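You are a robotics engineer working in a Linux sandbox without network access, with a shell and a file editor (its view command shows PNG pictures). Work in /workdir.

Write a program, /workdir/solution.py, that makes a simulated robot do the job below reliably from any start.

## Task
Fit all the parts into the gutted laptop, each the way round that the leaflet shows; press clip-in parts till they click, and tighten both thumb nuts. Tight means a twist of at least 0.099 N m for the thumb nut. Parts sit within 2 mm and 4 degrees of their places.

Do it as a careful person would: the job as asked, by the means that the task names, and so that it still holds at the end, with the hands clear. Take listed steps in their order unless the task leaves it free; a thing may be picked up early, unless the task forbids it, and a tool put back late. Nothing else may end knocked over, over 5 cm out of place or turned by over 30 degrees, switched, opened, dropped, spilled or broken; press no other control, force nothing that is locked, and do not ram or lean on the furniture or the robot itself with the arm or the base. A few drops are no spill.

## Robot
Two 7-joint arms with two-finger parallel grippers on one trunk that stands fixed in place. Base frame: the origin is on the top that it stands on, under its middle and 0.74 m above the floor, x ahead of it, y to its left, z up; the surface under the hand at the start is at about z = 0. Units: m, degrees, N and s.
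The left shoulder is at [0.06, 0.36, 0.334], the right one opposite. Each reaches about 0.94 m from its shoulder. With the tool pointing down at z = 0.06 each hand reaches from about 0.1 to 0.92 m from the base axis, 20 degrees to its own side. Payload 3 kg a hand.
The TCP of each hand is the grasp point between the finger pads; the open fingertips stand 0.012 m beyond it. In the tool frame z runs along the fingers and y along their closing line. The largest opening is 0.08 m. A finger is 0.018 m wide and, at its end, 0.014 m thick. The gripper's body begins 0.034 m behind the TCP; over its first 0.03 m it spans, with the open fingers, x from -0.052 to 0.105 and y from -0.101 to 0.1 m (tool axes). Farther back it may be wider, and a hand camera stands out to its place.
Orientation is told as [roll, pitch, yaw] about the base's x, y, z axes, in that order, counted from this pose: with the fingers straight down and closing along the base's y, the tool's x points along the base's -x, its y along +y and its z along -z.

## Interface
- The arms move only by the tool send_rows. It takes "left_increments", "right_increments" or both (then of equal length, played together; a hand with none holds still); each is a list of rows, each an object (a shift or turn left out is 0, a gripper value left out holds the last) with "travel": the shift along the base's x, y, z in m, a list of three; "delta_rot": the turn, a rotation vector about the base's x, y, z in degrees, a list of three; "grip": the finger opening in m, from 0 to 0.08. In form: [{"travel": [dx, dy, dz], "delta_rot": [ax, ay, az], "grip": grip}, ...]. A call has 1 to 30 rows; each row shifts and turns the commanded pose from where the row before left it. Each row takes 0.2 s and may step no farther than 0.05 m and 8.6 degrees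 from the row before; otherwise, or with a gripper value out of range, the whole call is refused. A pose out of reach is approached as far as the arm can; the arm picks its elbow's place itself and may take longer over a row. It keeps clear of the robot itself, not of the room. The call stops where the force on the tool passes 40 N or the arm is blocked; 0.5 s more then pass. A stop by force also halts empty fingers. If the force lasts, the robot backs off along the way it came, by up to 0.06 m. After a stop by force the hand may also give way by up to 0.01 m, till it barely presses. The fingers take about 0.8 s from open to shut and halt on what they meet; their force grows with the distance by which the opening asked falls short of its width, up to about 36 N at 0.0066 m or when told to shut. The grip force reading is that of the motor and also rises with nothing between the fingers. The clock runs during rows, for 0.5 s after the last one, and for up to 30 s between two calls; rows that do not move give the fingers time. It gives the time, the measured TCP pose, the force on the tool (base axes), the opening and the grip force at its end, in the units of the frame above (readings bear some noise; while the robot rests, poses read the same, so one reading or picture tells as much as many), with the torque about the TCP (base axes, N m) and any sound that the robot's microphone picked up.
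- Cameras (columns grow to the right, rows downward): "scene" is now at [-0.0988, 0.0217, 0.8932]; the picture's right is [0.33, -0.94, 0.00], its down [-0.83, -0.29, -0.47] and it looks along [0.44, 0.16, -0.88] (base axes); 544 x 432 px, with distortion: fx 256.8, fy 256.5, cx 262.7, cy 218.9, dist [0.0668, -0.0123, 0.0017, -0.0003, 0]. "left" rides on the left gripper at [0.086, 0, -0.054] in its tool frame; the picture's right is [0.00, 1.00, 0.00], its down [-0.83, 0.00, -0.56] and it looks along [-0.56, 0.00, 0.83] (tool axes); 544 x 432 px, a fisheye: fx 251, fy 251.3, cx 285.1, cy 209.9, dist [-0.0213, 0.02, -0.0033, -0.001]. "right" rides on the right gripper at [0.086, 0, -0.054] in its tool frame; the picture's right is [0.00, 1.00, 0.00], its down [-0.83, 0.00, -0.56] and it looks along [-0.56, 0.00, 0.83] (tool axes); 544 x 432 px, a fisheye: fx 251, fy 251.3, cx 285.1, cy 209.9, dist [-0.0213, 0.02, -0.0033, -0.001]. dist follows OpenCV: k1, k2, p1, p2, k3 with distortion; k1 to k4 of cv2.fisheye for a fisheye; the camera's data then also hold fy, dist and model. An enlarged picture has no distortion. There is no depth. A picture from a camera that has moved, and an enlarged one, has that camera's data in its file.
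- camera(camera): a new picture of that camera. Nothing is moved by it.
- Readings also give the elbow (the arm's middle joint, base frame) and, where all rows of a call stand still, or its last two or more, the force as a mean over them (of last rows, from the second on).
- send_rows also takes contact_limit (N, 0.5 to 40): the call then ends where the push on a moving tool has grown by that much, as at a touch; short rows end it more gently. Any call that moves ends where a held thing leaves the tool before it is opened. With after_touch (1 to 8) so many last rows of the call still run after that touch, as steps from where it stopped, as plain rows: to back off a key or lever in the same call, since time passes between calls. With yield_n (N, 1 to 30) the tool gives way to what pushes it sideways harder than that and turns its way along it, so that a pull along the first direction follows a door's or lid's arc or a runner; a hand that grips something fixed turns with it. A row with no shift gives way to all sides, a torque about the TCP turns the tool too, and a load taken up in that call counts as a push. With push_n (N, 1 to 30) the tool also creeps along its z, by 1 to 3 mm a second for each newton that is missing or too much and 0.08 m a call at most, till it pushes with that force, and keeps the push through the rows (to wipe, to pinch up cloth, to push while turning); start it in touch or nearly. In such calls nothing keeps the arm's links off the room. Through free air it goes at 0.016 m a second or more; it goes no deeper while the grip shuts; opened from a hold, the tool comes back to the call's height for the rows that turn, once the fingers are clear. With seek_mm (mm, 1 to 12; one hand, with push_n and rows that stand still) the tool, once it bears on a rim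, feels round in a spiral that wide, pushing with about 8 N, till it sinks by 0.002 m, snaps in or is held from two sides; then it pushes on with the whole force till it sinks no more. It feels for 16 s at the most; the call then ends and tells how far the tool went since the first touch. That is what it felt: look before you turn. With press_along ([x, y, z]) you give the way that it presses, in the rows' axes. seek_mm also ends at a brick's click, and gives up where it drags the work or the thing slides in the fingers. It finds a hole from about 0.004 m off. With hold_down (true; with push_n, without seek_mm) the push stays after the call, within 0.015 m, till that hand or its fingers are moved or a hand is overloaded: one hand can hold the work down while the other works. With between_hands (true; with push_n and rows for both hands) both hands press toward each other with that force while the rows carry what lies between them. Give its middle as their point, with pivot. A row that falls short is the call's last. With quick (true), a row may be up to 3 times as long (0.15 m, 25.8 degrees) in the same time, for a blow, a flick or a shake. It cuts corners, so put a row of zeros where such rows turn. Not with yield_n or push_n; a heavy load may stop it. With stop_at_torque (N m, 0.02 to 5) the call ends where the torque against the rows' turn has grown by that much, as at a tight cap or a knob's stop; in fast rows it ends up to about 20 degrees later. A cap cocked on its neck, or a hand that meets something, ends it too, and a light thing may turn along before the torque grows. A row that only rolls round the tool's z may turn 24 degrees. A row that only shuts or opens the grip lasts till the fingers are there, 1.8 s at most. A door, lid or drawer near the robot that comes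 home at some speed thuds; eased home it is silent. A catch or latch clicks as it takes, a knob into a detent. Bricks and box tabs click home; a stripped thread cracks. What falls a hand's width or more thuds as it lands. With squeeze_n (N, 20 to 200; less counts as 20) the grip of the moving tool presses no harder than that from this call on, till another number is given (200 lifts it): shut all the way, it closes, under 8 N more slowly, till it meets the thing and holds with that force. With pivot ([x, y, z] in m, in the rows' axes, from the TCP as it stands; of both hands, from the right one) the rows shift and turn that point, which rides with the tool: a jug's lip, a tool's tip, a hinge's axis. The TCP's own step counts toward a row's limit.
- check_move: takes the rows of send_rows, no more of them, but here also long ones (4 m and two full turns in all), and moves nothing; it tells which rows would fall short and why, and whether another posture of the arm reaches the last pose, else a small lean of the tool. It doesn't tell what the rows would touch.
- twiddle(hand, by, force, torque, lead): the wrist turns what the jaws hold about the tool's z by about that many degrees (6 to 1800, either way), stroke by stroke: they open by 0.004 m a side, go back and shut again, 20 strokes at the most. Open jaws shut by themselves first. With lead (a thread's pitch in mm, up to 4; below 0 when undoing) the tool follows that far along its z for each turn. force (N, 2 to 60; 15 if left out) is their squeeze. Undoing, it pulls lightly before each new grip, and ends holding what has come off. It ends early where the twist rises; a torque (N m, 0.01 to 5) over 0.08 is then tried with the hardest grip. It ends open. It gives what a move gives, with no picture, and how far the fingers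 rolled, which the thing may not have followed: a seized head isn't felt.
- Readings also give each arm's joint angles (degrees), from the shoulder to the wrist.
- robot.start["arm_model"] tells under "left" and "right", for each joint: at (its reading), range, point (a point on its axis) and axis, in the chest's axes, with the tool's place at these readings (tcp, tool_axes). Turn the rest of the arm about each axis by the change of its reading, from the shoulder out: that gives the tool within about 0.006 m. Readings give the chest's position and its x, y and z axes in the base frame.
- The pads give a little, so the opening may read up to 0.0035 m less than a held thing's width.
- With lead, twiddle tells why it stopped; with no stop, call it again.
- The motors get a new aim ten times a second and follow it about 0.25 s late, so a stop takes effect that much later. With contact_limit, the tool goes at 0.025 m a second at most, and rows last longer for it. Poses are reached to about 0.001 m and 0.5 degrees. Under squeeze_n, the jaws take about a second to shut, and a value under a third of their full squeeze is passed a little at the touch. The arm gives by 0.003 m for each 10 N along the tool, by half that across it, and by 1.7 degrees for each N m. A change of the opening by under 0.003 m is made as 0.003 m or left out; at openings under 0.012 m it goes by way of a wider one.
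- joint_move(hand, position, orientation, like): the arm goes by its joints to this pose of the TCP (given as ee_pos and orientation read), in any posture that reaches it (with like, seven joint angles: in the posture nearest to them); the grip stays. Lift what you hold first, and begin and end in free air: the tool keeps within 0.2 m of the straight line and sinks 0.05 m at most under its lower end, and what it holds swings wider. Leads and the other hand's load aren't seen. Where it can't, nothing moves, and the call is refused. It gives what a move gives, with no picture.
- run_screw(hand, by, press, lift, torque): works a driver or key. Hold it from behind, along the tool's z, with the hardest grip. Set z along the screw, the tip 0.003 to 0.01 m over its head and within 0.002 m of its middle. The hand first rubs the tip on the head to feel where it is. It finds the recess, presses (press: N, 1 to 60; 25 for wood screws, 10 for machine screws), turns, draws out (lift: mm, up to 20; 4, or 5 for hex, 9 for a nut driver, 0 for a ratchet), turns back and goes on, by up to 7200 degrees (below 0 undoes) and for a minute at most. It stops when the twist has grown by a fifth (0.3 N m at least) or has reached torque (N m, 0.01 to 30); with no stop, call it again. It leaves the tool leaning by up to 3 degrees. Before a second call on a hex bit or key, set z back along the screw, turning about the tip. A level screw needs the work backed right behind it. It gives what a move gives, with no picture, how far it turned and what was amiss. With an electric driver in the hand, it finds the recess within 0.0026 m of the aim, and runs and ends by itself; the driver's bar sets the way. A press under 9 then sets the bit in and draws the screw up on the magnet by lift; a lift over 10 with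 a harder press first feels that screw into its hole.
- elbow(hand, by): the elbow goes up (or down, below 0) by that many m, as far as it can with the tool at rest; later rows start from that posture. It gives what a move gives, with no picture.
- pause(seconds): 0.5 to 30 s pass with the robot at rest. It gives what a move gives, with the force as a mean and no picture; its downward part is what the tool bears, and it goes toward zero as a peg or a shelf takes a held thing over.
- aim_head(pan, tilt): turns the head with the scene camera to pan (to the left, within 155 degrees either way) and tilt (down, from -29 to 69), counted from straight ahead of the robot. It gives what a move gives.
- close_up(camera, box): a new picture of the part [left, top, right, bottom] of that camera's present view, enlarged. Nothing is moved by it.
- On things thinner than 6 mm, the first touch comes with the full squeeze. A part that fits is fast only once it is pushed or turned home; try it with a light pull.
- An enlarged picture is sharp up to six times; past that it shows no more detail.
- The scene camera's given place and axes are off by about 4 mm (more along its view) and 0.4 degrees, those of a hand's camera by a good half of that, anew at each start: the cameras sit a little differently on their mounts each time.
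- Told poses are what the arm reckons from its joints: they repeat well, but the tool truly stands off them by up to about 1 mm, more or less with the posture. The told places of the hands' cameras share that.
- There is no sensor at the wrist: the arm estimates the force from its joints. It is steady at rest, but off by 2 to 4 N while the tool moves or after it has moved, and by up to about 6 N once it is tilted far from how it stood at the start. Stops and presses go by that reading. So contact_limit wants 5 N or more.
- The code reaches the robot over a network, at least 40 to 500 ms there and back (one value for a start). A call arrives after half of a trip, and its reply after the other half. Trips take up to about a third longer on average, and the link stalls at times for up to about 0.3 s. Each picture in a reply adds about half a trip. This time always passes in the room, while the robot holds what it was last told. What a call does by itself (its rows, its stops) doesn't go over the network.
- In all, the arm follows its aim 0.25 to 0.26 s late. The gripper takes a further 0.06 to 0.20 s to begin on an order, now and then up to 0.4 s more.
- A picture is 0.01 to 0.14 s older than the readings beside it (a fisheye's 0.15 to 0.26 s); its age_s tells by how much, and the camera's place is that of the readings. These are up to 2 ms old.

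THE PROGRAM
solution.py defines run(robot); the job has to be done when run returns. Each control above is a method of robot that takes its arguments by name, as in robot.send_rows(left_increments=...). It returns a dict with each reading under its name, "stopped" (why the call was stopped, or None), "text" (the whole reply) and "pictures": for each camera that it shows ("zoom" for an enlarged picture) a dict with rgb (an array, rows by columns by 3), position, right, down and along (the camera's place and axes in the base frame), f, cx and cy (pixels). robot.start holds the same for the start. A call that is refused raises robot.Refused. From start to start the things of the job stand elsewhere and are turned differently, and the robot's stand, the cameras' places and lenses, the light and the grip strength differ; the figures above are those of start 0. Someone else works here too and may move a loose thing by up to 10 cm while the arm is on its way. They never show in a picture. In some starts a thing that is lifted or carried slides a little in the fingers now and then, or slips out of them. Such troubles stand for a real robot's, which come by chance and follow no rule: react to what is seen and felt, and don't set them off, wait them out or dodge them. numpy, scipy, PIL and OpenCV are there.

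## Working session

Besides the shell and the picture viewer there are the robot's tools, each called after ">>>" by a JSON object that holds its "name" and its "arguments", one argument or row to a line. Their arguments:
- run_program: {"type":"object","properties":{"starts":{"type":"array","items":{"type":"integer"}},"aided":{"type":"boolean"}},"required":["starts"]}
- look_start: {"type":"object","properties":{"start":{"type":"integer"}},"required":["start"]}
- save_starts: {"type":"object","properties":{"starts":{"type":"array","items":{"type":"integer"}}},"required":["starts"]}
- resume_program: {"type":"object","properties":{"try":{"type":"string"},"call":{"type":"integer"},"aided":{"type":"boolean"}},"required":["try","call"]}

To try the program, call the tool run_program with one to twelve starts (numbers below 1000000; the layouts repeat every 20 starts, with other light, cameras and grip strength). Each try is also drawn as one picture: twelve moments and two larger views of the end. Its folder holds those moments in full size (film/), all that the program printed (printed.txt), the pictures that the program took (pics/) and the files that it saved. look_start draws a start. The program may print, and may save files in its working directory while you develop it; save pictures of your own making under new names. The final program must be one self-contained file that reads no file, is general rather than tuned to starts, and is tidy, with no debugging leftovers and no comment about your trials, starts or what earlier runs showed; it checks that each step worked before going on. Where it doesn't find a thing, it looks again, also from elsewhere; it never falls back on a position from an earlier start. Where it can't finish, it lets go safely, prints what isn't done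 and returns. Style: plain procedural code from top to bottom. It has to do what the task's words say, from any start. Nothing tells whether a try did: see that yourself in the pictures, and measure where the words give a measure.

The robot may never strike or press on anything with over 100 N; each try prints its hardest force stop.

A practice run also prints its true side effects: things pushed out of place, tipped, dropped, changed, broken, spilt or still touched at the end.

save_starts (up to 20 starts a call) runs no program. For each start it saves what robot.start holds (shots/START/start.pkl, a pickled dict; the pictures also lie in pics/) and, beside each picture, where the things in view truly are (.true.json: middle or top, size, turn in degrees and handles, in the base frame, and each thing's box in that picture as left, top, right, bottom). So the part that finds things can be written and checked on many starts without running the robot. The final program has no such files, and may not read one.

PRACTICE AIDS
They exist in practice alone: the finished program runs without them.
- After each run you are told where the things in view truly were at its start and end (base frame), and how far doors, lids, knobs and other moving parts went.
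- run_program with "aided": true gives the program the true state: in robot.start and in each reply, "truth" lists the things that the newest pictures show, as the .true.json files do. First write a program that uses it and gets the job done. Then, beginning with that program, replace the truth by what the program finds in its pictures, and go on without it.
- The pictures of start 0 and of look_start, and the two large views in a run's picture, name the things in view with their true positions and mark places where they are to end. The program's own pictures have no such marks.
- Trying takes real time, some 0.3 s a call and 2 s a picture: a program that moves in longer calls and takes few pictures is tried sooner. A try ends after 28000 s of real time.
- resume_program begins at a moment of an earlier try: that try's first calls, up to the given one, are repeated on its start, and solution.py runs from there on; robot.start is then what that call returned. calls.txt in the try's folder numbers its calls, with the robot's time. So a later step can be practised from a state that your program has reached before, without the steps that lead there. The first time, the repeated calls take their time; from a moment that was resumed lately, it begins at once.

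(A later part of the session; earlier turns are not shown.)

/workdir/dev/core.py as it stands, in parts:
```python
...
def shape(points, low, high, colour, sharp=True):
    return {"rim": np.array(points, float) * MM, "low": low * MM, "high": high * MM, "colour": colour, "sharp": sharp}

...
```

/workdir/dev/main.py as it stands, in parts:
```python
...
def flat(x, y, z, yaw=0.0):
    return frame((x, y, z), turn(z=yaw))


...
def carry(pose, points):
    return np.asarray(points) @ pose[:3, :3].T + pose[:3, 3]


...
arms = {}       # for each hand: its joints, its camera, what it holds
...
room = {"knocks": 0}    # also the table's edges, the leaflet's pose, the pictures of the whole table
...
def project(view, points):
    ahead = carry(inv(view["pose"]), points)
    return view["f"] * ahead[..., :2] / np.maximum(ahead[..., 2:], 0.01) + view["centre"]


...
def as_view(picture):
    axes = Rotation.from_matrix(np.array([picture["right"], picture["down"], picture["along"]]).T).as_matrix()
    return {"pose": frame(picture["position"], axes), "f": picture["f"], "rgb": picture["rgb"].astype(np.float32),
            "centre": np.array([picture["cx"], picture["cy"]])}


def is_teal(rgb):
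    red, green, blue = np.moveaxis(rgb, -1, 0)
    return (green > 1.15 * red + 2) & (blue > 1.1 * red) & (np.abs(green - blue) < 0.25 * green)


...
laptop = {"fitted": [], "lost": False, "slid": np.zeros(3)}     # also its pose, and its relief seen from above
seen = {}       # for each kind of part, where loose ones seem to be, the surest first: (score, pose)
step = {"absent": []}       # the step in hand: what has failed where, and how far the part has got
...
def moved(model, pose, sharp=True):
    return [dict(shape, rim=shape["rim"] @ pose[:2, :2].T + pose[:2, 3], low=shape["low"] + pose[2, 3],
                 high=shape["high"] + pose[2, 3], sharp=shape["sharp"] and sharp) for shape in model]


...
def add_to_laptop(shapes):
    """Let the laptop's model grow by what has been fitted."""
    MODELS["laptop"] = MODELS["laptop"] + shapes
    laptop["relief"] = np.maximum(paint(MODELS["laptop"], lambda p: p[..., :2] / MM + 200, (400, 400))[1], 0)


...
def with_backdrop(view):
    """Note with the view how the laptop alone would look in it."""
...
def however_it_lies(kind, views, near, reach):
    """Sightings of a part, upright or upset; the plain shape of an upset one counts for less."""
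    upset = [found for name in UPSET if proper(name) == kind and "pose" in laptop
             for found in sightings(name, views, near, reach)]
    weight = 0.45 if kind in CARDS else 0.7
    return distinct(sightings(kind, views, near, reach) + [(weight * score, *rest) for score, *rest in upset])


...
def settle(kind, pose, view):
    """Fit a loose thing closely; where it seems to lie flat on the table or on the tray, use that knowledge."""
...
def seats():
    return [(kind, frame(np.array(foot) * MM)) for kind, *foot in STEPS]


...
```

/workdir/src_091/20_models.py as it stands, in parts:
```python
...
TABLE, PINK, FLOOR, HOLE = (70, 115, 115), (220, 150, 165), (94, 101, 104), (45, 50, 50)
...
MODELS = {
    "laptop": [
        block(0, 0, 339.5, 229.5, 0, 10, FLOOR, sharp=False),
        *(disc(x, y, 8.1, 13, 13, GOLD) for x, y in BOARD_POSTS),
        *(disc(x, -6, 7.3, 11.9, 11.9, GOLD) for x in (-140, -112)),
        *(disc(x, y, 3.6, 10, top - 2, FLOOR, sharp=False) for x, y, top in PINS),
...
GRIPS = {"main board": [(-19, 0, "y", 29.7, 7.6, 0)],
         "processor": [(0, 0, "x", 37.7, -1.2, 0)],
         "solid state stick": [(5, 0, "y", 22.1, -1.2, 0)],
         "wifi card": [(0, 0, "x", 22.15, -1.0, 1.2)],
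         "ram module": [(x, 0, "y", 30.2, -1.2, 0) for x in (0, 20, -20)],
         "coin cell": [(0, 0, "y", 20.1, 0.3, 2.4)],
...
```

View /workdir/o.png

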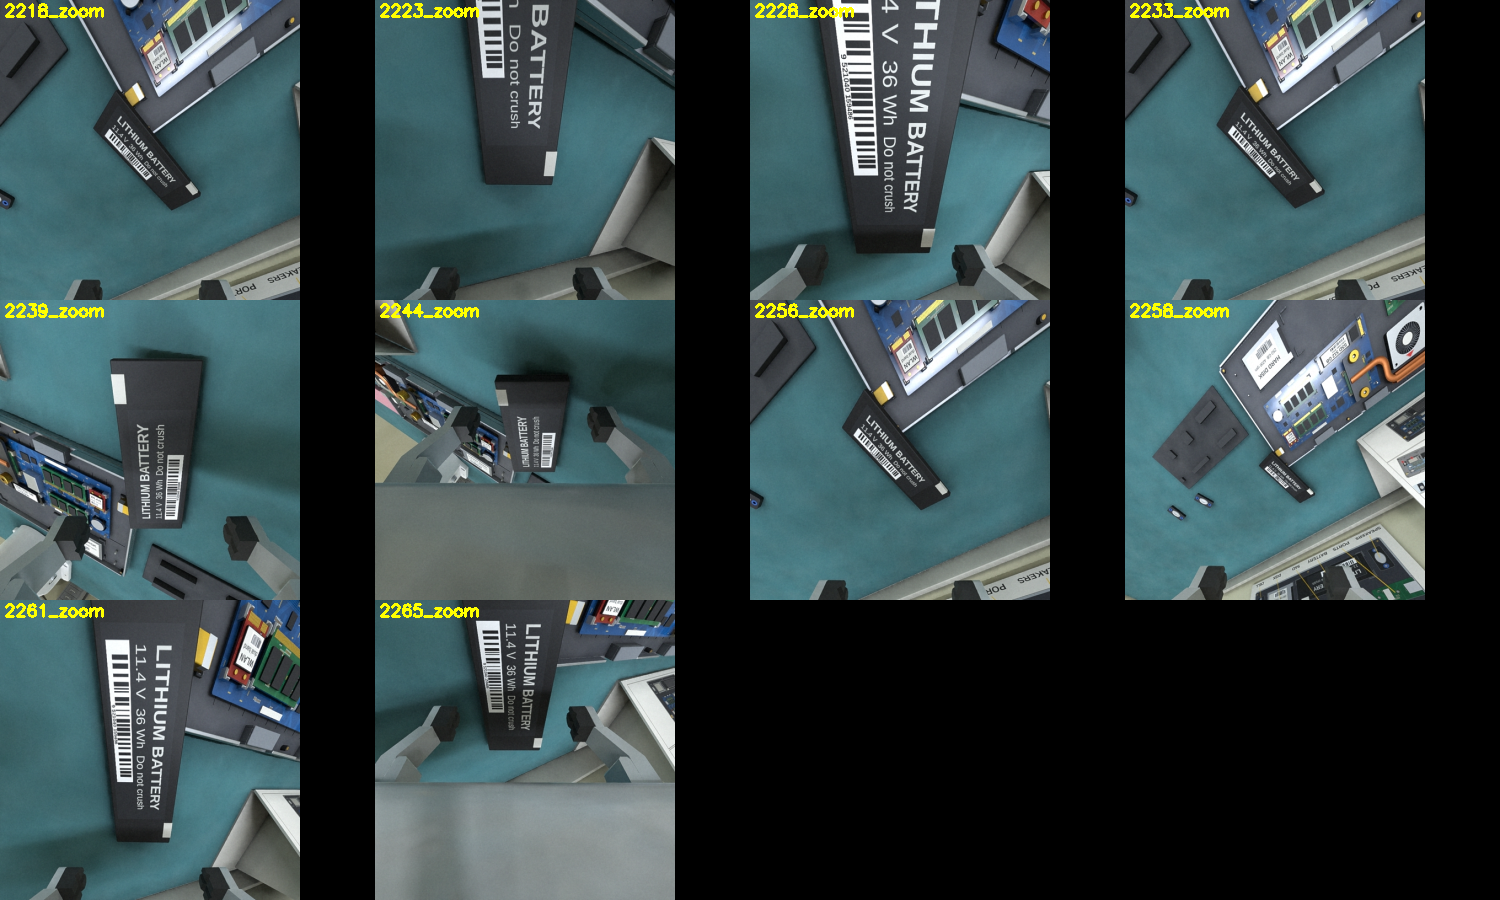

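```bash
cd /workdir; cat dev/t_hs.py; cat src/40_pictures.py | head -150; grep -n "battery" src/20_models.py; cat runs/091_start216/pics/2265_zoom.json
```

```text
import sys,glob,os,json,numpy as np,cv2
sys.path.insert(0,'/workdir/dev')
import main as m
from main import *
run=sys.argv[1]; lo,hi=int(sys.argv[2]),int(sys.argv[3]); lx,ly,la=map(float,sys.argv[4:7])
S=m.seats(); arms['left']={'gain':np.ones(3,np.float32)}
fs=sorted(glob.glob('/workdir/runs/%s/pics/*_zoom.png'%run),key=lambda f:int(os.path.basename(f).split('_')[0]))
hs=[s for k,s in S if k=='heat sink'][0]
base=list(MODELS['laptop'])
for k,s in S:
    if k in('heat sink',): break
    base+=moved(MODELS[k],s)
for f in fs:
    n=int(os.path.basename(f).split('_')[0])
    if not lo<=n<=hi: continue
    d=json.load(open(f[:-3]+'json')); d['rgb']=cv2.imread(f)[...,::-1]
    v=as_view(d); v.update(hand='left',maps={},rgb=cv2.GaussianBlur(v['rgb'],(0,0),0.8),hidden=np.zeros(d['rgb'].shape[:2],np.uint8))
    L=frame((lx,ly,0),turn(z=la))
    px=project(v,carry(L@hs,np.array([[0,0,0.012],[-0.087,0.046,0.012]])))
    H,W=v['rgb'].shape[:2]
    ins=((px>0)&(px<(W,H))).all(1)
    if not ins.any(): continue
    try:
        mod=base+moved(MODELS['heat sink'],hs,False)
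        p=fit(mod,L,doubt(4,3,0.4,1),v,9*MM)[0]; p,_,sh=fit(mod,p,doubt(1.2,1,0.3,0.3),v,2*MM)
        q,u,s2=fit(MODELS['heat sink'],p@hs,doubt(1.5,0.3,0.2,2),v,2*MM)
        r=inv(p@hs)@q; mid=carry(r,np.array([-0.0504,0.0082,0]))-(-0.0504,0.0082,0)
        print(n,ins,'laptop share %.2f'%sh,'sink share %.2f'%s2,'origin',np.round(r[:2,3]*1e3,2),'middle',np.round(mid[:2]*1e3,2),'turn %.2f'%heading(r))
    except Exception as e: print(n,'ERR',repr(e))
# ---------------------------------------------------------------- pictures

CAMERA = frame((0.086, 0, -0.054), np.array([(0, 1, 0), (-0.8276, 0, -0.5613), (-0.5613, 0, 0.8276)]).T)


def project(view, points):
    ahead = carry(inv(view["pose"]), points)
    return view["f"] * ahead[..., :2] / np.maximum(ahead[..., 2:], 0.01) + view["centre"]


def sample(image, pixels, how=cv2.INTER_LINEAR, beyond=0):
    pixels = np.asarray(pixels, np.float32).reshape(len(pixels), -1, 2)
    return cv2.remap(image, pixels[..., 0], pixels[..., 1], how, borderValue=beyond)


def as_view(picture):
    axes = Rotation.from_matrix(np.array([picture["right"], picture["down"], picture["along"]]).T).as_matrix()
    return {"pose": frame(picture["position"], axes), "f": picture["f"], "rgb": picture["rgb"].astype(np.float32),
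            "centre": np.array([picture["cx"], picture["cy"]])}


def is_teal(rgb):
    red, green, blue = np.moveaxis(rgb, -1, 0)
    return (green > 1.15 * red + 2) & (blue > 1.1 * red) & (np.abs(green - blue) < 0.25 * green)


def picture_of(robot, hand, point, reach):
    """An enlarged view of what lies within reach of a point, with the hand's own parts marked as hidden."""
    arm, camera = arms[hand], tool_pose(hand) @ CAMERA
    lens, ray = arm["lens"], carry(inv(camera @ arm["mount"]), point)
    middle = lens["f"] * np.arctan2(norm(ray[:2]), ray[2]) * ray[:2] / (norm(ray[:2]) + 1e-9) + (lens["cx"], lens["cy"])
    half = np.clip(lens["f"] * np.arctan(reach / norm(ray)), 45, 150)
    middle = np.clip(middle, half, np.array(lens["rgb"].shape[1::-1]) - half)
    box = [int(edge) for edge in (*(middle - half), *(middle + half))]
    view = as_view(robot.close_up(camera=hand, box=box)["pictures"]["zoom"])
    view.update(told=view["pose"], pose=view["pose"] @ arm["mount"], hand=hand, point=np.array(point), maps={},
                rgb=cv2.GaussianBlur(view["rgb"], (0, 0), 0.8))
    view["hidden"] = np.zeros(view["rgb"].shape[:2], np.uint8)
    gap = now[hand + "_finger_gap"] / 2
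    finger = [(x, gap + y, z) for x in (-0.011, 0.011)
              for y, z in ((-MM, TIP), (0.015, TIP), (-MM, -0.04), (0.036, -0.04))]
    body = list(itertools.product((-0.05, 0.035), (-0.11, 0.11), (-0.031, -0.06)))
    for part in (np.array(finger), np.array(finger) * (1, -1, 1), np.array(body)):
        hide(view, carry(tool_pose(hand), part))
    return view


def hide(view, points, margin=1):
    outline = cv2.convexHull(np.clip(project(view, points), -9999, 9999).astype(np.int32))
    cv2.fillConvexPoly(view["hidden"], outline, 1)
    cv2.polylines(view["hidden"], [outline], True, 1, 2 * margin)


def measure_room(robot):
    """Find the table's edges, and with them the walls, in the band that shows most of the table's colour."""
    x, y = np.meshgrid(np.arange(-0.4, 1.1, 0.004), np.arange(-1.4, 1.6, 0.004))
    table = room.setdefault("table", np.zeros(x.shape, np.uint8))
    for pan, down in ((50, 58), (-45, 62), (0, 62)):
        now.update(robot.aim_head(pan=pan, tilt=down))
        picture = robot.camera(camera="scene")["pictures"]["scene"]
        view = as_view(picture)
        lens = np.array([[view["f"], 0, picture["cx"]], [0, picture["fy"], picture["cy"]], [0, 0, 1]])
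        straight = cv2.undistort(cv2.blur(view["rgb"], (2, 2)), lens, np.array(picture["dist"]))
        table |= sample(np.uint8(is_teal(straight)), project(view, np.dstack([x, y, 0 * x])), cv2.INTER_NEAREST)
    table = cv2.morphologyEx(table, cv2.MORPH_OPEN, np.ones((9, 9), np.uint8))
    middle = x[0, np.convolve(table.sum(0), np.ones(int(TABLE_DEPTH / 0.004)), "same").argmax()]
    table[np.abs(x - middle) > TABLE_DEPTH / 2 + 0.05] = 0
    across, along = x[0, table.sum(0) > 60], y[table.sum(1) > 12, 0]
    if len(across) < 100 or len(along) < 200:
        raise Trouble("the table is not in sight")
    room.update(front=across.min(), back=across.max(), right=along.min(), left=along.max())


def in_sight(pose, point):
    """Whether the camera would have a clear line to a point, with the tool at this pose."""
    ray = np.linspace(carry(pose, CAMERA[:3, 3]), point, 12)[:-1]
    feet = np.vstack([balls(h, posture(h))[:4] for h in HANDS])
    return between(np.c_[ray, 0 * ray[:, 0]], feet) > 0 and ("leaflet" not in room or room_gap(ray).min() > 0)


def overlook(robot, hand, point, height, turned=0):
    """Bring the camera over a point, with the tool at this height and the wrist turned about so much from plain."""
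    plain, options = bearing_of(hand, point) + turned, []
    for slant, aside in itertools.product((10, 22, 34, 44), range(-180, 180, 30)):
        ahead = (height - CAMERA[2, 3]) * np.tan(slant * DEGREE) - CAMERA[0, 3]
        place = carry(flat(point[0], point[1], height, plain + aside), (-ahead, 0, 0))
        options.append((5 * slant + abs(aside), upright(*place, plain + aside)))
    return go(robot, hand, [pose for _, pose in sorted(options, key=lambda o: o[0]) if in_sight(pose, point)])


def nearest_hands(point):
    return sorted(HANDS, key=lambda hand: norm(arms[hand]["points"][0, :2] - point[:2]))


def balance(hand):
    """Scale the camera's colours so that the table has its own."""
    table = [view["rgb"][is_teal(view["rgb"])] for view in room["views"] if view["hand"] == hand]
    if not sum(len(pixels) for pixels in table):
        raise Trouble(f"the {hand} camera does not see the table")
    arms[hand]["gain"] = np.float32(TABLE / np.median(np.vstack(table), axis=0))


def survey(robot, turned=0):
    """Take pictures of the whole table from above."""
    room["views"] = []
    across = np.linspace(room["left"] - 0.17, room["right"] + 0.17, 6)
    spots = [np.array((x, y, 0.0)) for y in across for x in (room["back"] - 0.19, room["front"] + 0.2)]
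    feet = np.array([arms[hand]["points"][0, :2] for hand in HANDS])
    for hand in HANDS:
        for spot in spots:
            if nearest_hands(spot)[0] == hand:
                spot[0] += 0.14 * (norm(feet - spot[:2], axis=1).min() < 0.15)
                try:
                    overlook(robot, hand, spot, OVER_ALL, turned)
                    room["views"].append(picture_of(robot, hand, spot, 0.27))
                except Trouble as trouble:
                    print("Part of the table is not seen:", trouble)
        balance(hand)


116:    "battery": [
132:CLIP_IN = CARDS + BLOCKS + ("hard disk", "battery")
133:HEMMED_IN = ("hinge cover", "hard disk", "battery")     # these leave the fingers little room to open
143:         ("hard disk", 85, -70, 10), ("battery", -44, -70, 10), ("speaker", -148, -70, 10), ("speaker", 148, -70, 10))
160:         "battery": [(x, 0, "y", 55.6, 3, 0) for x in (0, 22, -25, -50, 62)],
176:           "battery": [(0, 0, 160, 55.6, 1.5)],
185:        "charging jack": (0, 0, 11.3, 4, 3), "hard disk": (0, 0, 8.9, 22, 15), "battery": (0, 0, 8.4, 45, 15),
{"position": [0.3742, 0.0448, 0.0892], "right": [-0.1419, 0.9018, 0.4081], "down": [0.8547, -0.0963, 0.5101], "along": [0.4993, 0.4212, -0.7572], "f": 263.8, "cx": 250.7, "cy": 115.6, "age_s": 0.237}
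```

```bash
cd /workdir; cat src/50_finding.py; grep -n "^def lower" -A45 src/30_arms.py
```

```text
# ---------------------------------------------------------------- finding a thing in a picture

def proper(kind):
    """The part's own name, however it lies."""
    return kind.split(" on its ")[0]


def radius(model):
    return max(norm(shape["rim"], axis=1).max() for shape in model)


def paint(model, to_pixels, size):
    """The model's colour and height in each pixel, drawn slice by slice from the bottom up."""
    colour, height, slices = np.full((*size, 3), TABLE, np.uint8), np.full(size, -1.0, np.float32), []
    for k, shape in enumerate(model):
        levels = np.linspace(shape["low"], shape["high"], int(np.ceil((shape["high"] - shape["low"]) / (0.4 * MM))) + 1)
        rims = to_pixels(np.concatenate(np.broadcast_arrays(shape["rim"], levels[:, None, None]), axis=2)[..., :3])
        rims = np.clip(rims * 16, -2 ** 20, 2 ** 20).astype(np.int32)
        if rims.max((0, 1)).min() > 0 and (rims.min((0, 1)) < (16 * size[1], 16 * size[0])).all():
            side = [shape["shade"] * c for c in shape["colour"]]
            slices += [(z, k, rim, shape["colour"] if z == levels[-1] else side) for z, rim in zip(levels, rims)]
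    for z, _, rim, tone in sorted(slices, key=lambda s: s[:2]):
        cv2.fillPoly(colour, [rim], tone, cv2.LINE_8, 4)
        cv2.fillPoly(height, [rim], float(z), cv2.LINE_8, 4)
    return colour, height


def tint_and_light(rgb):
    """The tint as a complex number, which white glare leaves as it is, and the brightness."""
    red, green, blue = np.moveaxis(rgb, -1, 0)
    return red - 0.94 * green + 1j * (blue - 1.01 * green), rgb.mean(-1)


def likeness(view, colour):
    """How much each pixel looks like the colour, in shade or under glare, from 0 to 1."""
    if colour not in view["maps"]:
        tint, light = tint_and_light(view["rgb"][::2, ::2] * arms[view["hand"]]["gain"])
        own_tint, own_light = tint_and_light(np.float32(colour))
        if abs(own_tint) > 20:
            ratio = tint / own_tint
            like = np.exp(-0.5 * (np.angle(ratio) / 0.26) ** 2) * np.clip(2.4 * np.abs(ratio) - 0.5, 0, 1)
        else:
            lighter = np.log((light + 30) / (own_light + 30))
            lighter = np.clip(lighter, -0.1 if colour == DARK else -9, 0 if colour in (STEEL, WHITE) else 9)
            like = np.exp(-0.5 * ((np.abs(tint) / (8 + 0.06 * light)) ** 4 + (lighter / 0.28) ** 2))
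        view["maps"][colour] = np.float32(like)
    return view["maps"][colour]


def stencils(model, pixel):
    """For each colour of the model, and for the ground about it, where it lies when seen from above."""
    half = int(radius(model) / pixel) + 5
    fine = 3 * (2 * half + 1)
    colour, height = paint(model, lambda p: 3 * p[..., :2] / pixel + (fine - 1) / 2, (fine, fine))
    masks = {tone: (colour == tone).all(2) & (height >= 0) for tone in {s["colour"] for s in model} - {HOLE}}
    away = cv2.distanceTransform(np.uint8(height < 0), cv2.DIST_L2, 3)
    masks["ground"] = (away > 3) & (away < 12)
    masks = {tone: cv2.resize(np.float32(mask), None, fx=1 / 3, fy=1 / 3, interpolation=cv2.INTER_AREA) ** 2
             for tone, mask in masks.items()}
    return {tone: mask for tone, mask in masks.items() if mask.sum() > 1}, np.median(height[height >= 0])


def search(kind, view, near, reach, turns=180, fineness=14):
    """The poses within reach of one, at its level, where the picture's colours suit the thing: (score, pose)."""
    model = MODELS[kind]
    pixel = np.clip(radius(model) / fineness, 0.5 * MM, 60 * MM / fineness)
    masks, top = stencils(model, pixel)
    half = len(next(iter(masks.values()))) // 2
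    steps = np.arange(-int(reach / pixel) - half - 1, int(reach / pixel) + half + 2) * pixel
    x, y = np.meshgrid(steps + near[0, 3], steps + near[1, 3])
    grid = np.dstack([x, y, 0 * x + near[2, 3] + top])
    pixels = project(view, grid)
    open_view = sample(1 - view["hidden"], pixels, cv2.INTER_NEAREST)
    blur, maps = 0.25 * pixel * view["f"] / norm(view["pose"][:3, 3] - near[:3, 3]), {}
    for tone in masks:
        image = likeness(view, tone) if tone != "ground" else np.maximum.reduce(
            [likeness(view, TABLE), likeness(view, PINK), likeness(view, DARK) * (proper(kind) in CARDS),
             0.25 - 0.25 * likeness(view, model[0]["colour"])])
        maps[tone] = np.where(open_view, sample(cv2.GaussianBlur(image, (0, 0), blur), pixels / 2), np.float32(0.2))
    maps["ground"] = np.maximum(maps["ground"], np.float32(0.6 * in_laptop(grid) * (kind != "laptop")))
    turns = min(turns, ALIKE_AFTER.get(kind, 360) / 2) * (ALIKE_AFTER.get(kind, 360) > 90)
    yaws = heading(near) + np.linspace(-turns, turns, 2 * int(turns * DEGREE * radius(model) / pixel / 2.2) + 1)
    weights = {tone: 2 if tone == "ground" else min(1, mask.sum() / 20) for tone, mask in masks.items()}
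    scores = []
    for yaw in yaws:
        spin, total = cv2.getRotationMatrix2D((half, half), -yaw, 1), 0
        for tone, mask in masks.items():
            share = cv2.matchTemplate(maps[tone], cv2.warpAffine(mask, spin, mask.shape) / mask.sum(), cv2.TM_CCORR)
            total = total + weights[tone] * np.log(np.maximum(share, 0) + 0.02)
        scores.append(np.exp(total / sum(weights.values())))
    best, which = np.max(scores, axis=0), np.argmax(scores, axis=0)
    rows, cols = np.nonzero((best >= cv2.dilate(best, np.ones((half, half), np.uint8))) & (best > 0.25))
    found = [(best[r, c], flat(x[0, c + half], y[r + half, 0], near[2, 3], yaws[which[r, c]]))
             for r, c in zip(rows, cols)]
    return sorted(found, key=lambda f: -f[0])


CHANNELS = np.float32([(0.27, 0.27, 0.27), (1, -0.94, 0), (0, -1.01, 1)]).T     # brightness counts less than tint


def edge_points(model):
    """Points on the upper and lower rims, the way each rim runs there, and whether it is a lower one."""
    found, spacing = [], np.clip(radius(model) / 60, 0.6 * MM, 1.2 * MM)
    for shape in model:
        if shape["sharp"]:
            side = np.roll(shape["rim"], -1, 0) - shape["rim"]
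            length = norm(side, axis=1)
            ends = np.cumsum(length)
            count = max(12, int(ends[-1] / spacing))
            along = (np.arange(count) + 0.5) * ends[-1] / count
            k = np.searchsorted(ends, along)
            way = side[k] / length[k, None]
            xy = shape["rim"][k] + side[k] - way * (ends[k] - along)[:, None]
            for under, z in enumerate([shape["high"]] + [shape["low"]] * int(shape["high"] - shape["low"] > 0.7 * MM)):
                found.append(np.c_[xy, np.full(count, z), way, np.zeros(count), np.full(count, under)])
    return np.vstack(found)


def visible_edges(model, edges, pose, view):
    """The edge points that the view should show, the picture's normal at each, and the step in colour across it."""
    colour, height = paint(model, lambda p: project(view, carry(pose, p)), view["hidden"].shape)
    if "backdrop" in view:
        colour[height < 0] = view["backdrop"][height < 0]
    points, way, under = edges[:, :3], edges[:, 3:6], edges[:, 6] > 0
    pixels = project(view, carry(pose, points))
    along = project(view, carry(pose, points + 0.1 * MM * way)) - pixels
    normal = along[:, ::-1] * (1, -1) / (norm(along, axis=1)[:, None] + 1e-9)
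    eye = carry(inv(pose), view["pose"][:3, 3]) - points
    sides = pixels[:, None] + normal[:, None] * np.array([[-2.0], [2.0]])
    jump = np.diff(sample(colour, sides, cv2.INTER_NEAREST) @ CHANNELS, axis=1)[:, 0]
    shown = (pixels > 5).all(1) & (pixels < np.array(height.shape[::-1]) - 6).all(1) & (norm(jump, axis=1) > 3)
    shown &= ~under | (way[:, 1] * eye[:, 0] - way[:, 0] * eye[:, 1] > 0.05 * eye[:, 2])
    shown &= carry(inv(view["pose"]) @ pose, points)[:, 2] > 0.03
    shown &= sample(height, sides, cv2.INTER_NEAREST).min(1) < points[:, 2] + 0.25 * MM
    shown &= sample(view["hidden"], pixels, cv2.INTER_NEAREST)[:, 0] == 0
    return points[shown], normal[shown], jump[shown], view["f"] / norm(eye[shown], axis=1)


def find_edges(view, pixels, normal, jump, reach):
    """Where along its normal each edge lies in the picture, and how clear it is."""
    reach = np.maximum(reach, 2.0)[:, None]
    span = int(reach.max()) + 3
    offsets = np.arange(-span, span + 1.0)
    line = pixels[:, None] + normal[:, None] * offsets[:, None]
    colours = sum(sample(view["rgb"], line + k * normal[:, None, ::-1] * (1, -1)) for k in (-2, 0, 2)) / 3
    slope = np.gradient(colours * arms[view["hand"]]["gain"] @ CHANNELS, axis=1)
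    size = norm(slope, axis=2)
    agree = np.einsum("nsc,nc->ns", slope, jump / norm(jump, axis=1)[:, None]) / (size + 1e-6)
    peak = (size >= np.roll(size, 1, 1)) & (size > np.roll(size, -1, 1)) & (np.abs(offsets) <= reach)
    score = peak * size / (size + 4) * (1.5 + agree) * np.exp(-0.7 * (offsets / reach) ** 2)
    each, best = np.arange(len(pixels)), np.clip(score.argmax(1), 1, 2 * span - 1)
    a, b, c = (size[each, best + k] for k in (-1, 0, 1))
    shift = offsets[best] + np.clip(0.5 * (a - c) / np.minimum(a - 2 * b + c, -1e-6), -0.5, 0.5)
    clear = (score[each, best] > 0) * b ** 2 / (b ** 2 + 5)
    return pixels + normal * shift[:, None], clear * np.where(agree[each, best] > 0, 1, view.get("contrary", 0.3))


def fit(model, guess, spread, view, reach):
    """Move the model from a guess until its edges lie on the picture's: (pose, covariance, share of edges found)."""
    edges, pose, firmness = edge_points(model), guess, inv(spread)
    for turn_number in range(9):
        if turn_number % 3 == 0:
            points, normal, jump, scale = visible_edges(model, edges, pose, view)
            if len(points) < 15:
                return guess, spread, 0.0
        span = np.maximum(max(0.4 * MM, reach * 0.68 ** turn_number), 2 / scale)
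        target, clear = find_edges(view, project(view, carry(pose, points)), normal, jump, span * scale)
        trust = clear * min(1, 25 / len(points)) / ((0.1 * MM) ** 2 + (0.4 / scale) ** 2)
        for _ in range(3):
            in_camera = inv(view["pose"]) @ pose
            ahead = carry(in_camera, points)
            miss = ((project(view, carry(pose, points)) - target) * normal).sum(1) / scale
            pull = np.c_[normal, -(normal * ahead[:, :2]).sum(1) / ahead[:, 2]] @ in_camera[:3, :3]
            slope = np.c_[pull, np.cross(points, pull)] * (view["f"] / ahead[:, 2] / scale)[:, None]
            weight = trust / (1 + (miss / (0.45 * span)) ** 2) ** 2
            total = slope.T @ (slope * weight[:, None]) + firmness
            excess = slope.T @ (weight * miss) + firmness @ difference(inv(guess) @ pose)
            pose = pose @ nudge(-np.linalg.solve(total, excess))
    contrast = np.minimum(norm(jump, axis=1), 60)
    return pose, inv(total), np.average(clear * (np.abs(miss) < np.maximum(0.25 * MM, 1 / scale)), weights=contrast)


300:def lower(robot, hand, pose, stride=2.5 * MM, steer=True):
301-    """Lower the tool in small steps, held to the pose's line, till it is there or is held up; give the height left."""
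302-    asked = tool_pose(hand)[2, 3]
303-    while True:
304-        tool = tool_pose(hand)
305-        left, lag = tool[2, 3] - pose[2, 3], tool[2, 3] - asked
306-        if lag > 2.5 * MM:
307-            send(robot, hand, [{"travel": [0, 0, (lag - 0.5 * MM) / 2]}] * 2)
308-        if left < 0.25 * MM or lag > 2.5 * MM:
309-            return left
310-        down = max(min(left, stride), 0.5 * MM)
311-        asked -= down
312-        miss = steer * np.r_[pose[:2, 3] - tool[:2, 3], 0, difference(pose @ inv(tool))[3:]]
313-        miss *= 0.8 * (np.abs(miss) > SLACK)
314-        aim = frame(tool[:3, 3] + miss[:3] - (0, 0, down), nudge(miss)[:3, :3] @ tool[:3, :3])
315-        if send(robot, hand, rows_to(hand, aim, MM) + [{}]):
316-            return tool_pose(hand)[2, 3] - pose[2, 3]
317-
318-
319-def force(hand):
320-    return np.array(now[hand + "_contact_force"])
321-
322-
323-def snapped(since):
324-    return any("snap" in sound or "click" in sound for sound in sounds[since:])
325-
326-
327-def push(robot, hand, rest, most, since):
328-    """Bear down bit by bit, easing any load from the side, till something has snapped or the force is reached."""
329-    start = tool_pose(hand)[2, 3]
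330-    while not snapped(since) and start - tool_pose(hand)[2, 3] < 6 * MM:
331-        load = force(hand) - rest
332-        shift = np.r_[0.07 * MM * load[:2], -np.clip((most - load[2]) * 0.3, 0.5, 1.6) * MM]
333-        if load[2] > most or send(robot, hand, [{"travel": (shift / 2).tolist()}] * 2 + [{}] * 2):
334-            break
335-    level, load = tool_pose(hand)[2, 3], force(hand)[2] - rest[2]
336-    send(robot, hand, [{"travel": [0, 0, 0.1 * MM * max(load, 0) + MM]}] * 3)
337-    return level
338-
339-
340-def grip(robot, hand, opening):
341-    send(robot, hand, [{"grip": float(np.clip(opening, 0, 0.08))}, {}])
342-    return now[hand + "_finger_gap"]
343-
344-
345-def swing(robot, hand, joints, pose=None, splits=3):
```

```bash
cd /workdir; cat > dev/t_bat.py <<'EOF'
import sys,glob,os,json,numpy as np,cv2
sys.path.insert(0,'/workdir/dev')
import main as m
from main import *
run='091_start216'
S=m.seats(); arms['left']={'gain':np.ones(3,np.float32),'level':0,'points':np.array([[0.06,0.36,0]])}
room.update(front=-0.1,back=0.75,left=1.0,right=-0.9)
m.room_gap=lambda p: np.ones(len(p))
laptop['pose']=flat(0.318,0.278,0,-91.7)
add_to_laptop([])
for k,s in S:
    if k=='battery': break
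    laptop['fitted'].append((k,s)); add_to_laptop(moved(MODELS[k],s))
for k in GRIPS: seen[k]=[]
def load(n):
    f='/workdir/runs/%s/pics/%d_zoom.png'%(run,n)
    d=json.load(open(f[:-3]+'json')); d['rgb']=cv2.imread(f)[...,::-1]
    v=as_view(d); v.update(hand='left',maps={},rgb=cv2.GaussianBlur(v['rgb'],(0,0),0.8),hidden=np.zeros(d['rgb'].shape[:2],np.uint8))
    t=v['rgb'][is_teal(v['rgb'])]; arms['left']['gain']=np.float32(TABLE/np.median(t,axis=0))
    v['point']=np.array([0.46,0.09,0])
    return with_backdrop(v)
def show(p): return "xyz %s rpy %s"%(np.round(p[:3,3]*1e3,1),np.round(Rotation.from_matrix(p[:3,:3]).as_euler('xyz',degrees=True),1))
def draw(v,kind,p,col=(0,0,255)):
    im=np.ascontiguousarray(v['rgb'][...,::-1].astype(np.uint8))
    for s in MODELS[kind][:3]:
        for z in (s['high'],):
            cv2.polylines(im,[project(v,carry(p,np.c_[s['rim'],np.full(len(s['rim']),z)])).astype(np.int32)],True,col,1)
    return im
if __name__=='__main__':
    ims=[]
    for n in map(int,sys.argv[1:]):
        v=load(n)
        f=however_it_lies('battery',[v],flat(0.46,0.09,0,0),0.13)
        for sc,p,name in f[:2]:
            step['absent']=[]
            q,_,sh=settle(name,p,v)
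            print(n,round(sc,2),show(p),'| settle',show(q),round(sh,2))
        if f:
            q=settle(f[0][2],f[0][1],v)[0]
            im=draw(v,'battery',q); ims.append(cv2.resize(im,(480,480)))
    while len(ims)%3: ims.append(0*ims[0])
    cv2.imwrite('o.png',np.vstack([np.hstack(ims[i:i+3]) for i in range(0,len(ims),3)]))
EOF
sed -n 116,121p src/20_models.py; python dev/t_bat.py 2218 2233 2256 2223 2228 2239 2261 2277 2302
```

```text
    "battery": [
        block(0, 0, 160, 55.6, 0, 8.4, DARK), patch(-64.3, 14.2, -22.1, -9, 8.9, WHITE),
        patch(54.1, 72.8, 19.9, 28.2, 8.9, WHITE)],
    "speaker": [
        block(0, 0, 24.1, 50.2, 0, 9, DARK, 3.5), disc(0, 0, 16.15, 9.5, 9.5, STEEL, 25.7),
        *(disc(0, y, 8.45, 9.55, 9.55, BLUE) for y in (-19, 19)),
2218 0.61 xyz [457.2  91.4   7.3] rpy [23.  -0.5  8.8] | settle xyz [457.2  91.4   7.5] rpy [23.2 -0.4  8.8] 0.88
2233 0.61 xyz [455.6  92.5   7.4] rpy [23.3 -0.4  8.9] | settle xyz [455.7  92.5   7.6] rpy [23.5 -0.2  8.8] 0.88
2256 0.6 xyz [455.7  92.1   8.1] rpy [23.3 -0.3  9.4] | settle xyz [455.8  92.1   8.3] rpy [23.5 -0.2  9.3] 0.88
2223 0.41 xyz [456.   95.6   9.4] rpy [23.9  0.2  8.9] | settle xyz [456.   95.7   9.4] rpy [24.1  0.2  8.9] 0.77
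2239 0.46 xyz [450.1  95.4   8.9] rpy [24.1  0.1  8.4] | settle xyz [450.1  95.4   9. ] rpy [24.2  0.1  8.4] 0.7
2261 0.21 xyz [469.6  98.5   1. ] rpy [13.2  8.3 10.6] | settle xyz [ 4.709e+02  9.680e+01 -1.000e-01] rpy [-0.   0.   8.5] 0.21
2277 0.6 xyz [455.7  92.7   8. ] rpy [23.3 -0.3  8.9] | settle xyz [455.7  92.7   8.2] rpy [23.4 -0.2  8.9] 0.88
2302 0.59 xyz [455.5  93.1   7.4] rpy [23.3 -0.3  8.8] | settle xyz [455.6  93.1   7.6] rpy [23.5 -0.1  8.7] 0.88
```

View /workdir/o.png

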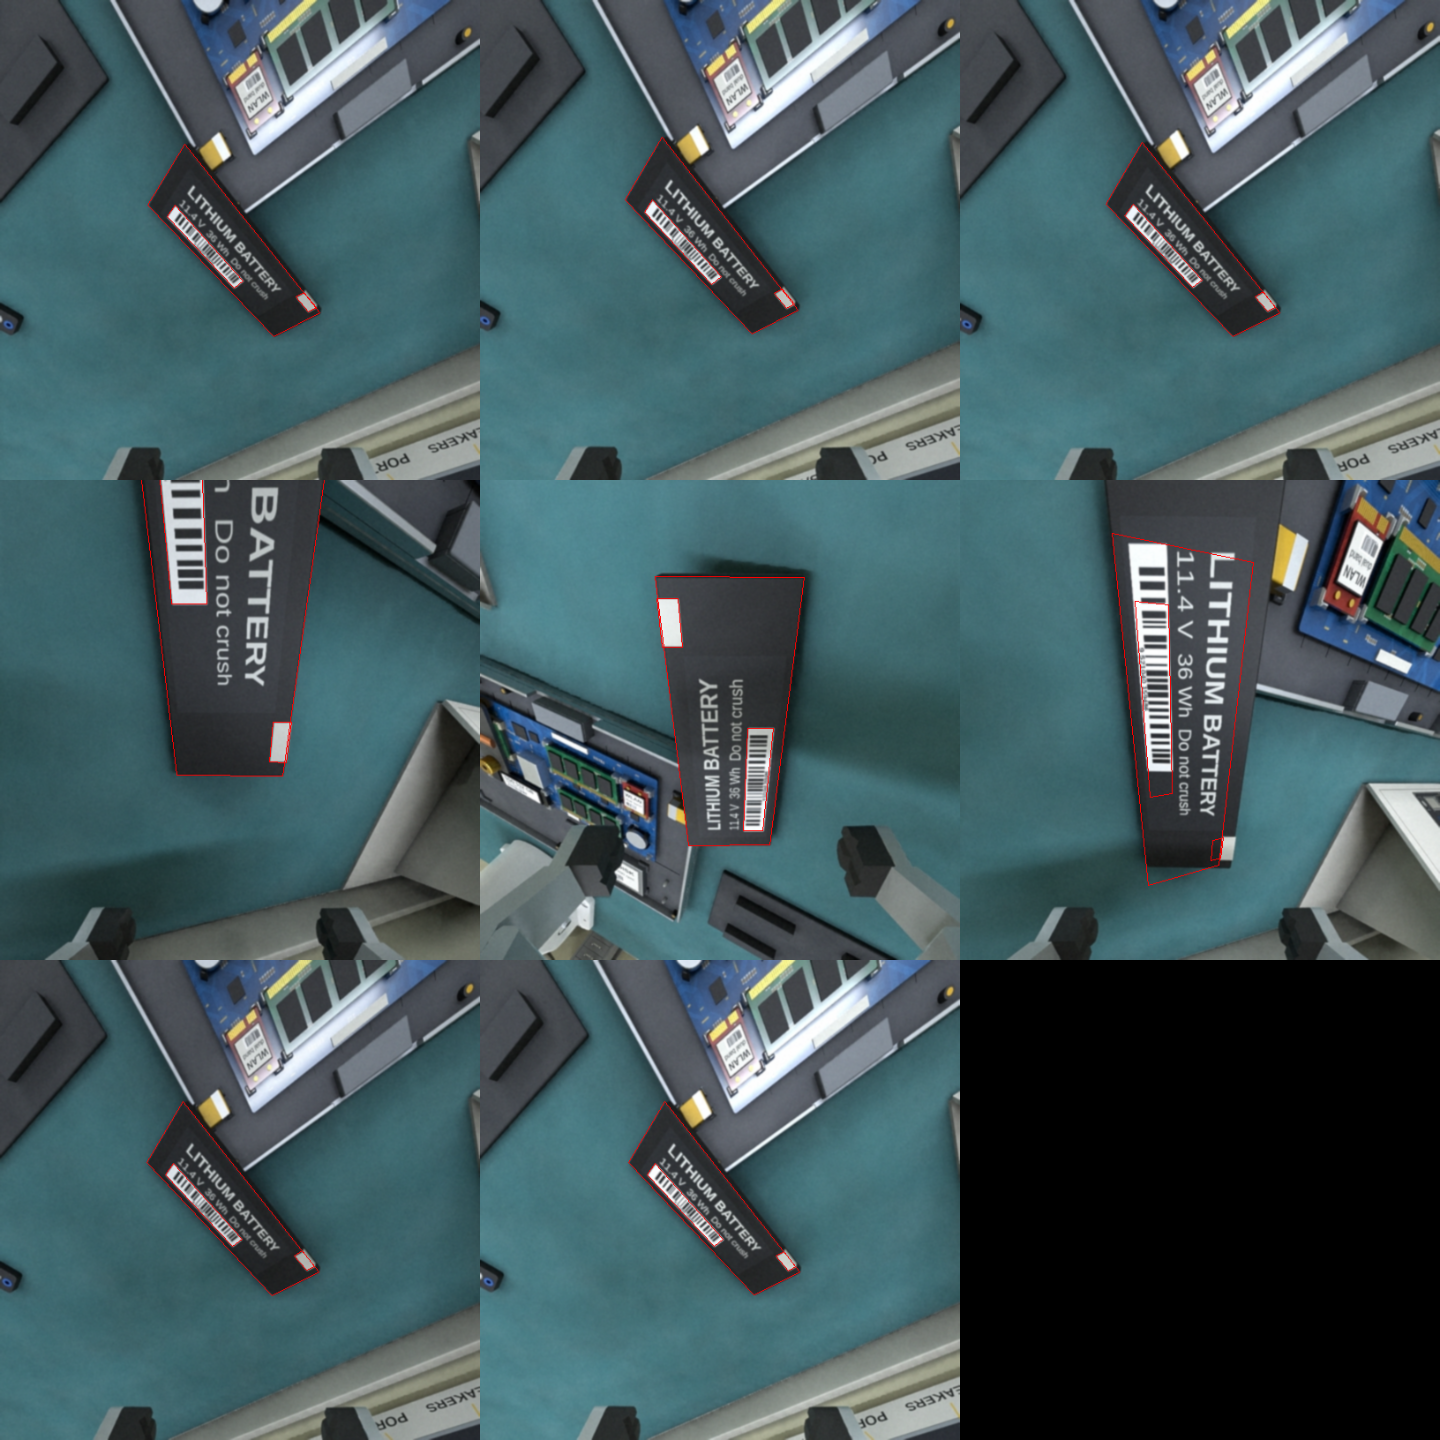

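```bash
cd /workdir; cat dev/t_lean.py; grep -n "^def tips_at" -A8 src/*.py; grep -n "^def backed" -A8 src/*.py; sed -n 150,190p src/20_models.py
```

```text
src/10_base.py:46:def tips_at(x, y, z, yaw, lean=0.0):
src/10_base.py-47-    """The tool with the lowest edge of its fingertips at a point."""
src/10_base.py-48-    return upright(x, y, z, yaw, lean) @ frame((0.009 * np.sign(lean), 0, -TIP))
src/10_base.py-49-
src/10_base.py-50-
src/10_base.py-51-def raised(pose, by):
src/10_base.py-52-    return frame((0, 0, by)) @ pose
src/10_base.py-53-
src/10_base.py-54-
src/10_base.py:59:def backed(pose, height):
src/10_base.py-60-    """The tool drawn back along its fingers to a height."""
src/10_base.py-61-    return pose @ frame((0, 0, (height - pose[2, 3]) / pose[2, 2]))
src/10_base.py-62-
src/10_base.py-63-
src/10_base.py-64-def nudge(change):
src/10_base.py-65-    return frame(change[:3], Rotation.from_rotvec(change[3:]).as_matrix())
src/10_base.py-66-
src/10_base.py-67-
         "wifi card": [(0, 0, "x", 22.15, -1.0, 1.2)],
         "ram module": [(x, 0, "y", 30.2, -1.2, 0) for x in (0, 20, -20)],
         "coin cell": [(0, 0, "y", 20.1, 0.3, 2.4)],
         "cooling fan": [(0, 0, "y", 56.2, 4.5, 0), (0, 0, "x", 56.2, 5.5, 0)],
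         "port board": [(10.5, 0, "y", 18, 2.5, 0)],
         "heat sink": [(-46, 23, "x", 10, 12, 0)],
         "thumb nut": [(0, 0, "x", 16.2, 4.2, 0)],
         "hinge cover": [(0, 6.5, "x", 43.8, 5.7, 3)],
         "charging jack": [(-2, 0, "y", 13.8, 4.5, 0)],
         "hard disk": [(0, 0, "y", 53.6, 3, 0)],
         "battery": [(x, 0, "y", 55.6, 3, 0) for x in (0, 22, -25, -50, 62)],
         "speaker": [(0, 0, "y", 50.2, 3, 0), (0, 0, "x", 24.1, 4.5, 4.5)]}
# The blocks by which a part can be fetched out of a corner: where (x, y), their size, and the fingertips' height.
HANDLES = {"main board": [(-19, 0, 21.7, 29.7, 4)],
           "processor": [(0, 0, 37.7, 37.7, -1.2)],
           "solid state stick": [(0, 0, 80.3, 22.1, -1.2)],
           "wifi card": [(0, 0, 22.15, 30.2, -1.2)],
           "ram module": [(0, 0, 67.9, 30.2, -1.2)],
           "coin cell": [(0, 0, 20.1, 20.1, 0.3)],
           "cooling fan": [(0, 0, 56.2, 56.2, 1.5)],
           "port board": [(10.5, 0, 8.9, 18, 2.5), (-23.5, 0, 16.5, 14.5, 2.5)],
           "heat sink": [(-46, 23, 10, 16, 10), (0, 0, 30, 76, 8)],
           "thumb nut": [(0, 0, 16.2, 16.2, 1.5)],
           "hinge cover": [(0, 0, 43.8, 15.65, 1.5)],
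           "charging jack": [(0, 0, 17.9, 13.8, 1.5)],
           "hard disk": [(0, 0, 78.1, 53.6, 1.5)],
           "battery": [(0, 0, 160, 55.6, 1.5)],
           "speaker": [(0, 0, 24.1, 50.2, 1.5)]}
# How high each part is where the fingers take it.
SIDES = {"main board": 10.6, "port board": 7.8, "heat sink": 15.5}
# The flat top on which a thing is pressed or drawn along: where (x, y), how high, and how far from there it extends.
TOPS = {"main board": (-19, 0, 10.6, 5, 8), "processor": (0, 0, 2.5, 5, 3),
        "solid state stick": (0, 0, 3.5, 10, 4), "wifi card": (0, 0, 3.5, 5, 5), "ram module": (0, 0, 3.27, 22, 5),
        "coin cell": (0, 0, 2.85, 5, 5), "cooling fan": (0, 0, 9.9, 18, 18), "port board": (10.5, 0, 7.8, 2, 5),
        "heat sink": (0, 0, 15.5, 8, 2), "thumb nut": (0, 0, 9, 3, 3), "hinge cover": (0, 0, 10.2, 14, 3),
        "charging jack": (0, 0, 11.3, 4, 3), "hard disk": (0, 0, 8.9, 22, 15), "battery": (0, 0, 8.4, 45, 15),
        "speaker": (0, 0, 9.5, 5, 15)}

# How a part may lie after a fall. It is set right by rolling it about the x axis.
UPSET = {"processor on its back": [block(0, 0, 37.7, 37.7, 0.9, 2.5, GREEN)],
         "solid state stick on its back": [block(0, 0, 22.1, 80.3, 1.8, 3.45, DARK)],cat: dev/t_lean.py: No such file or directory
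```

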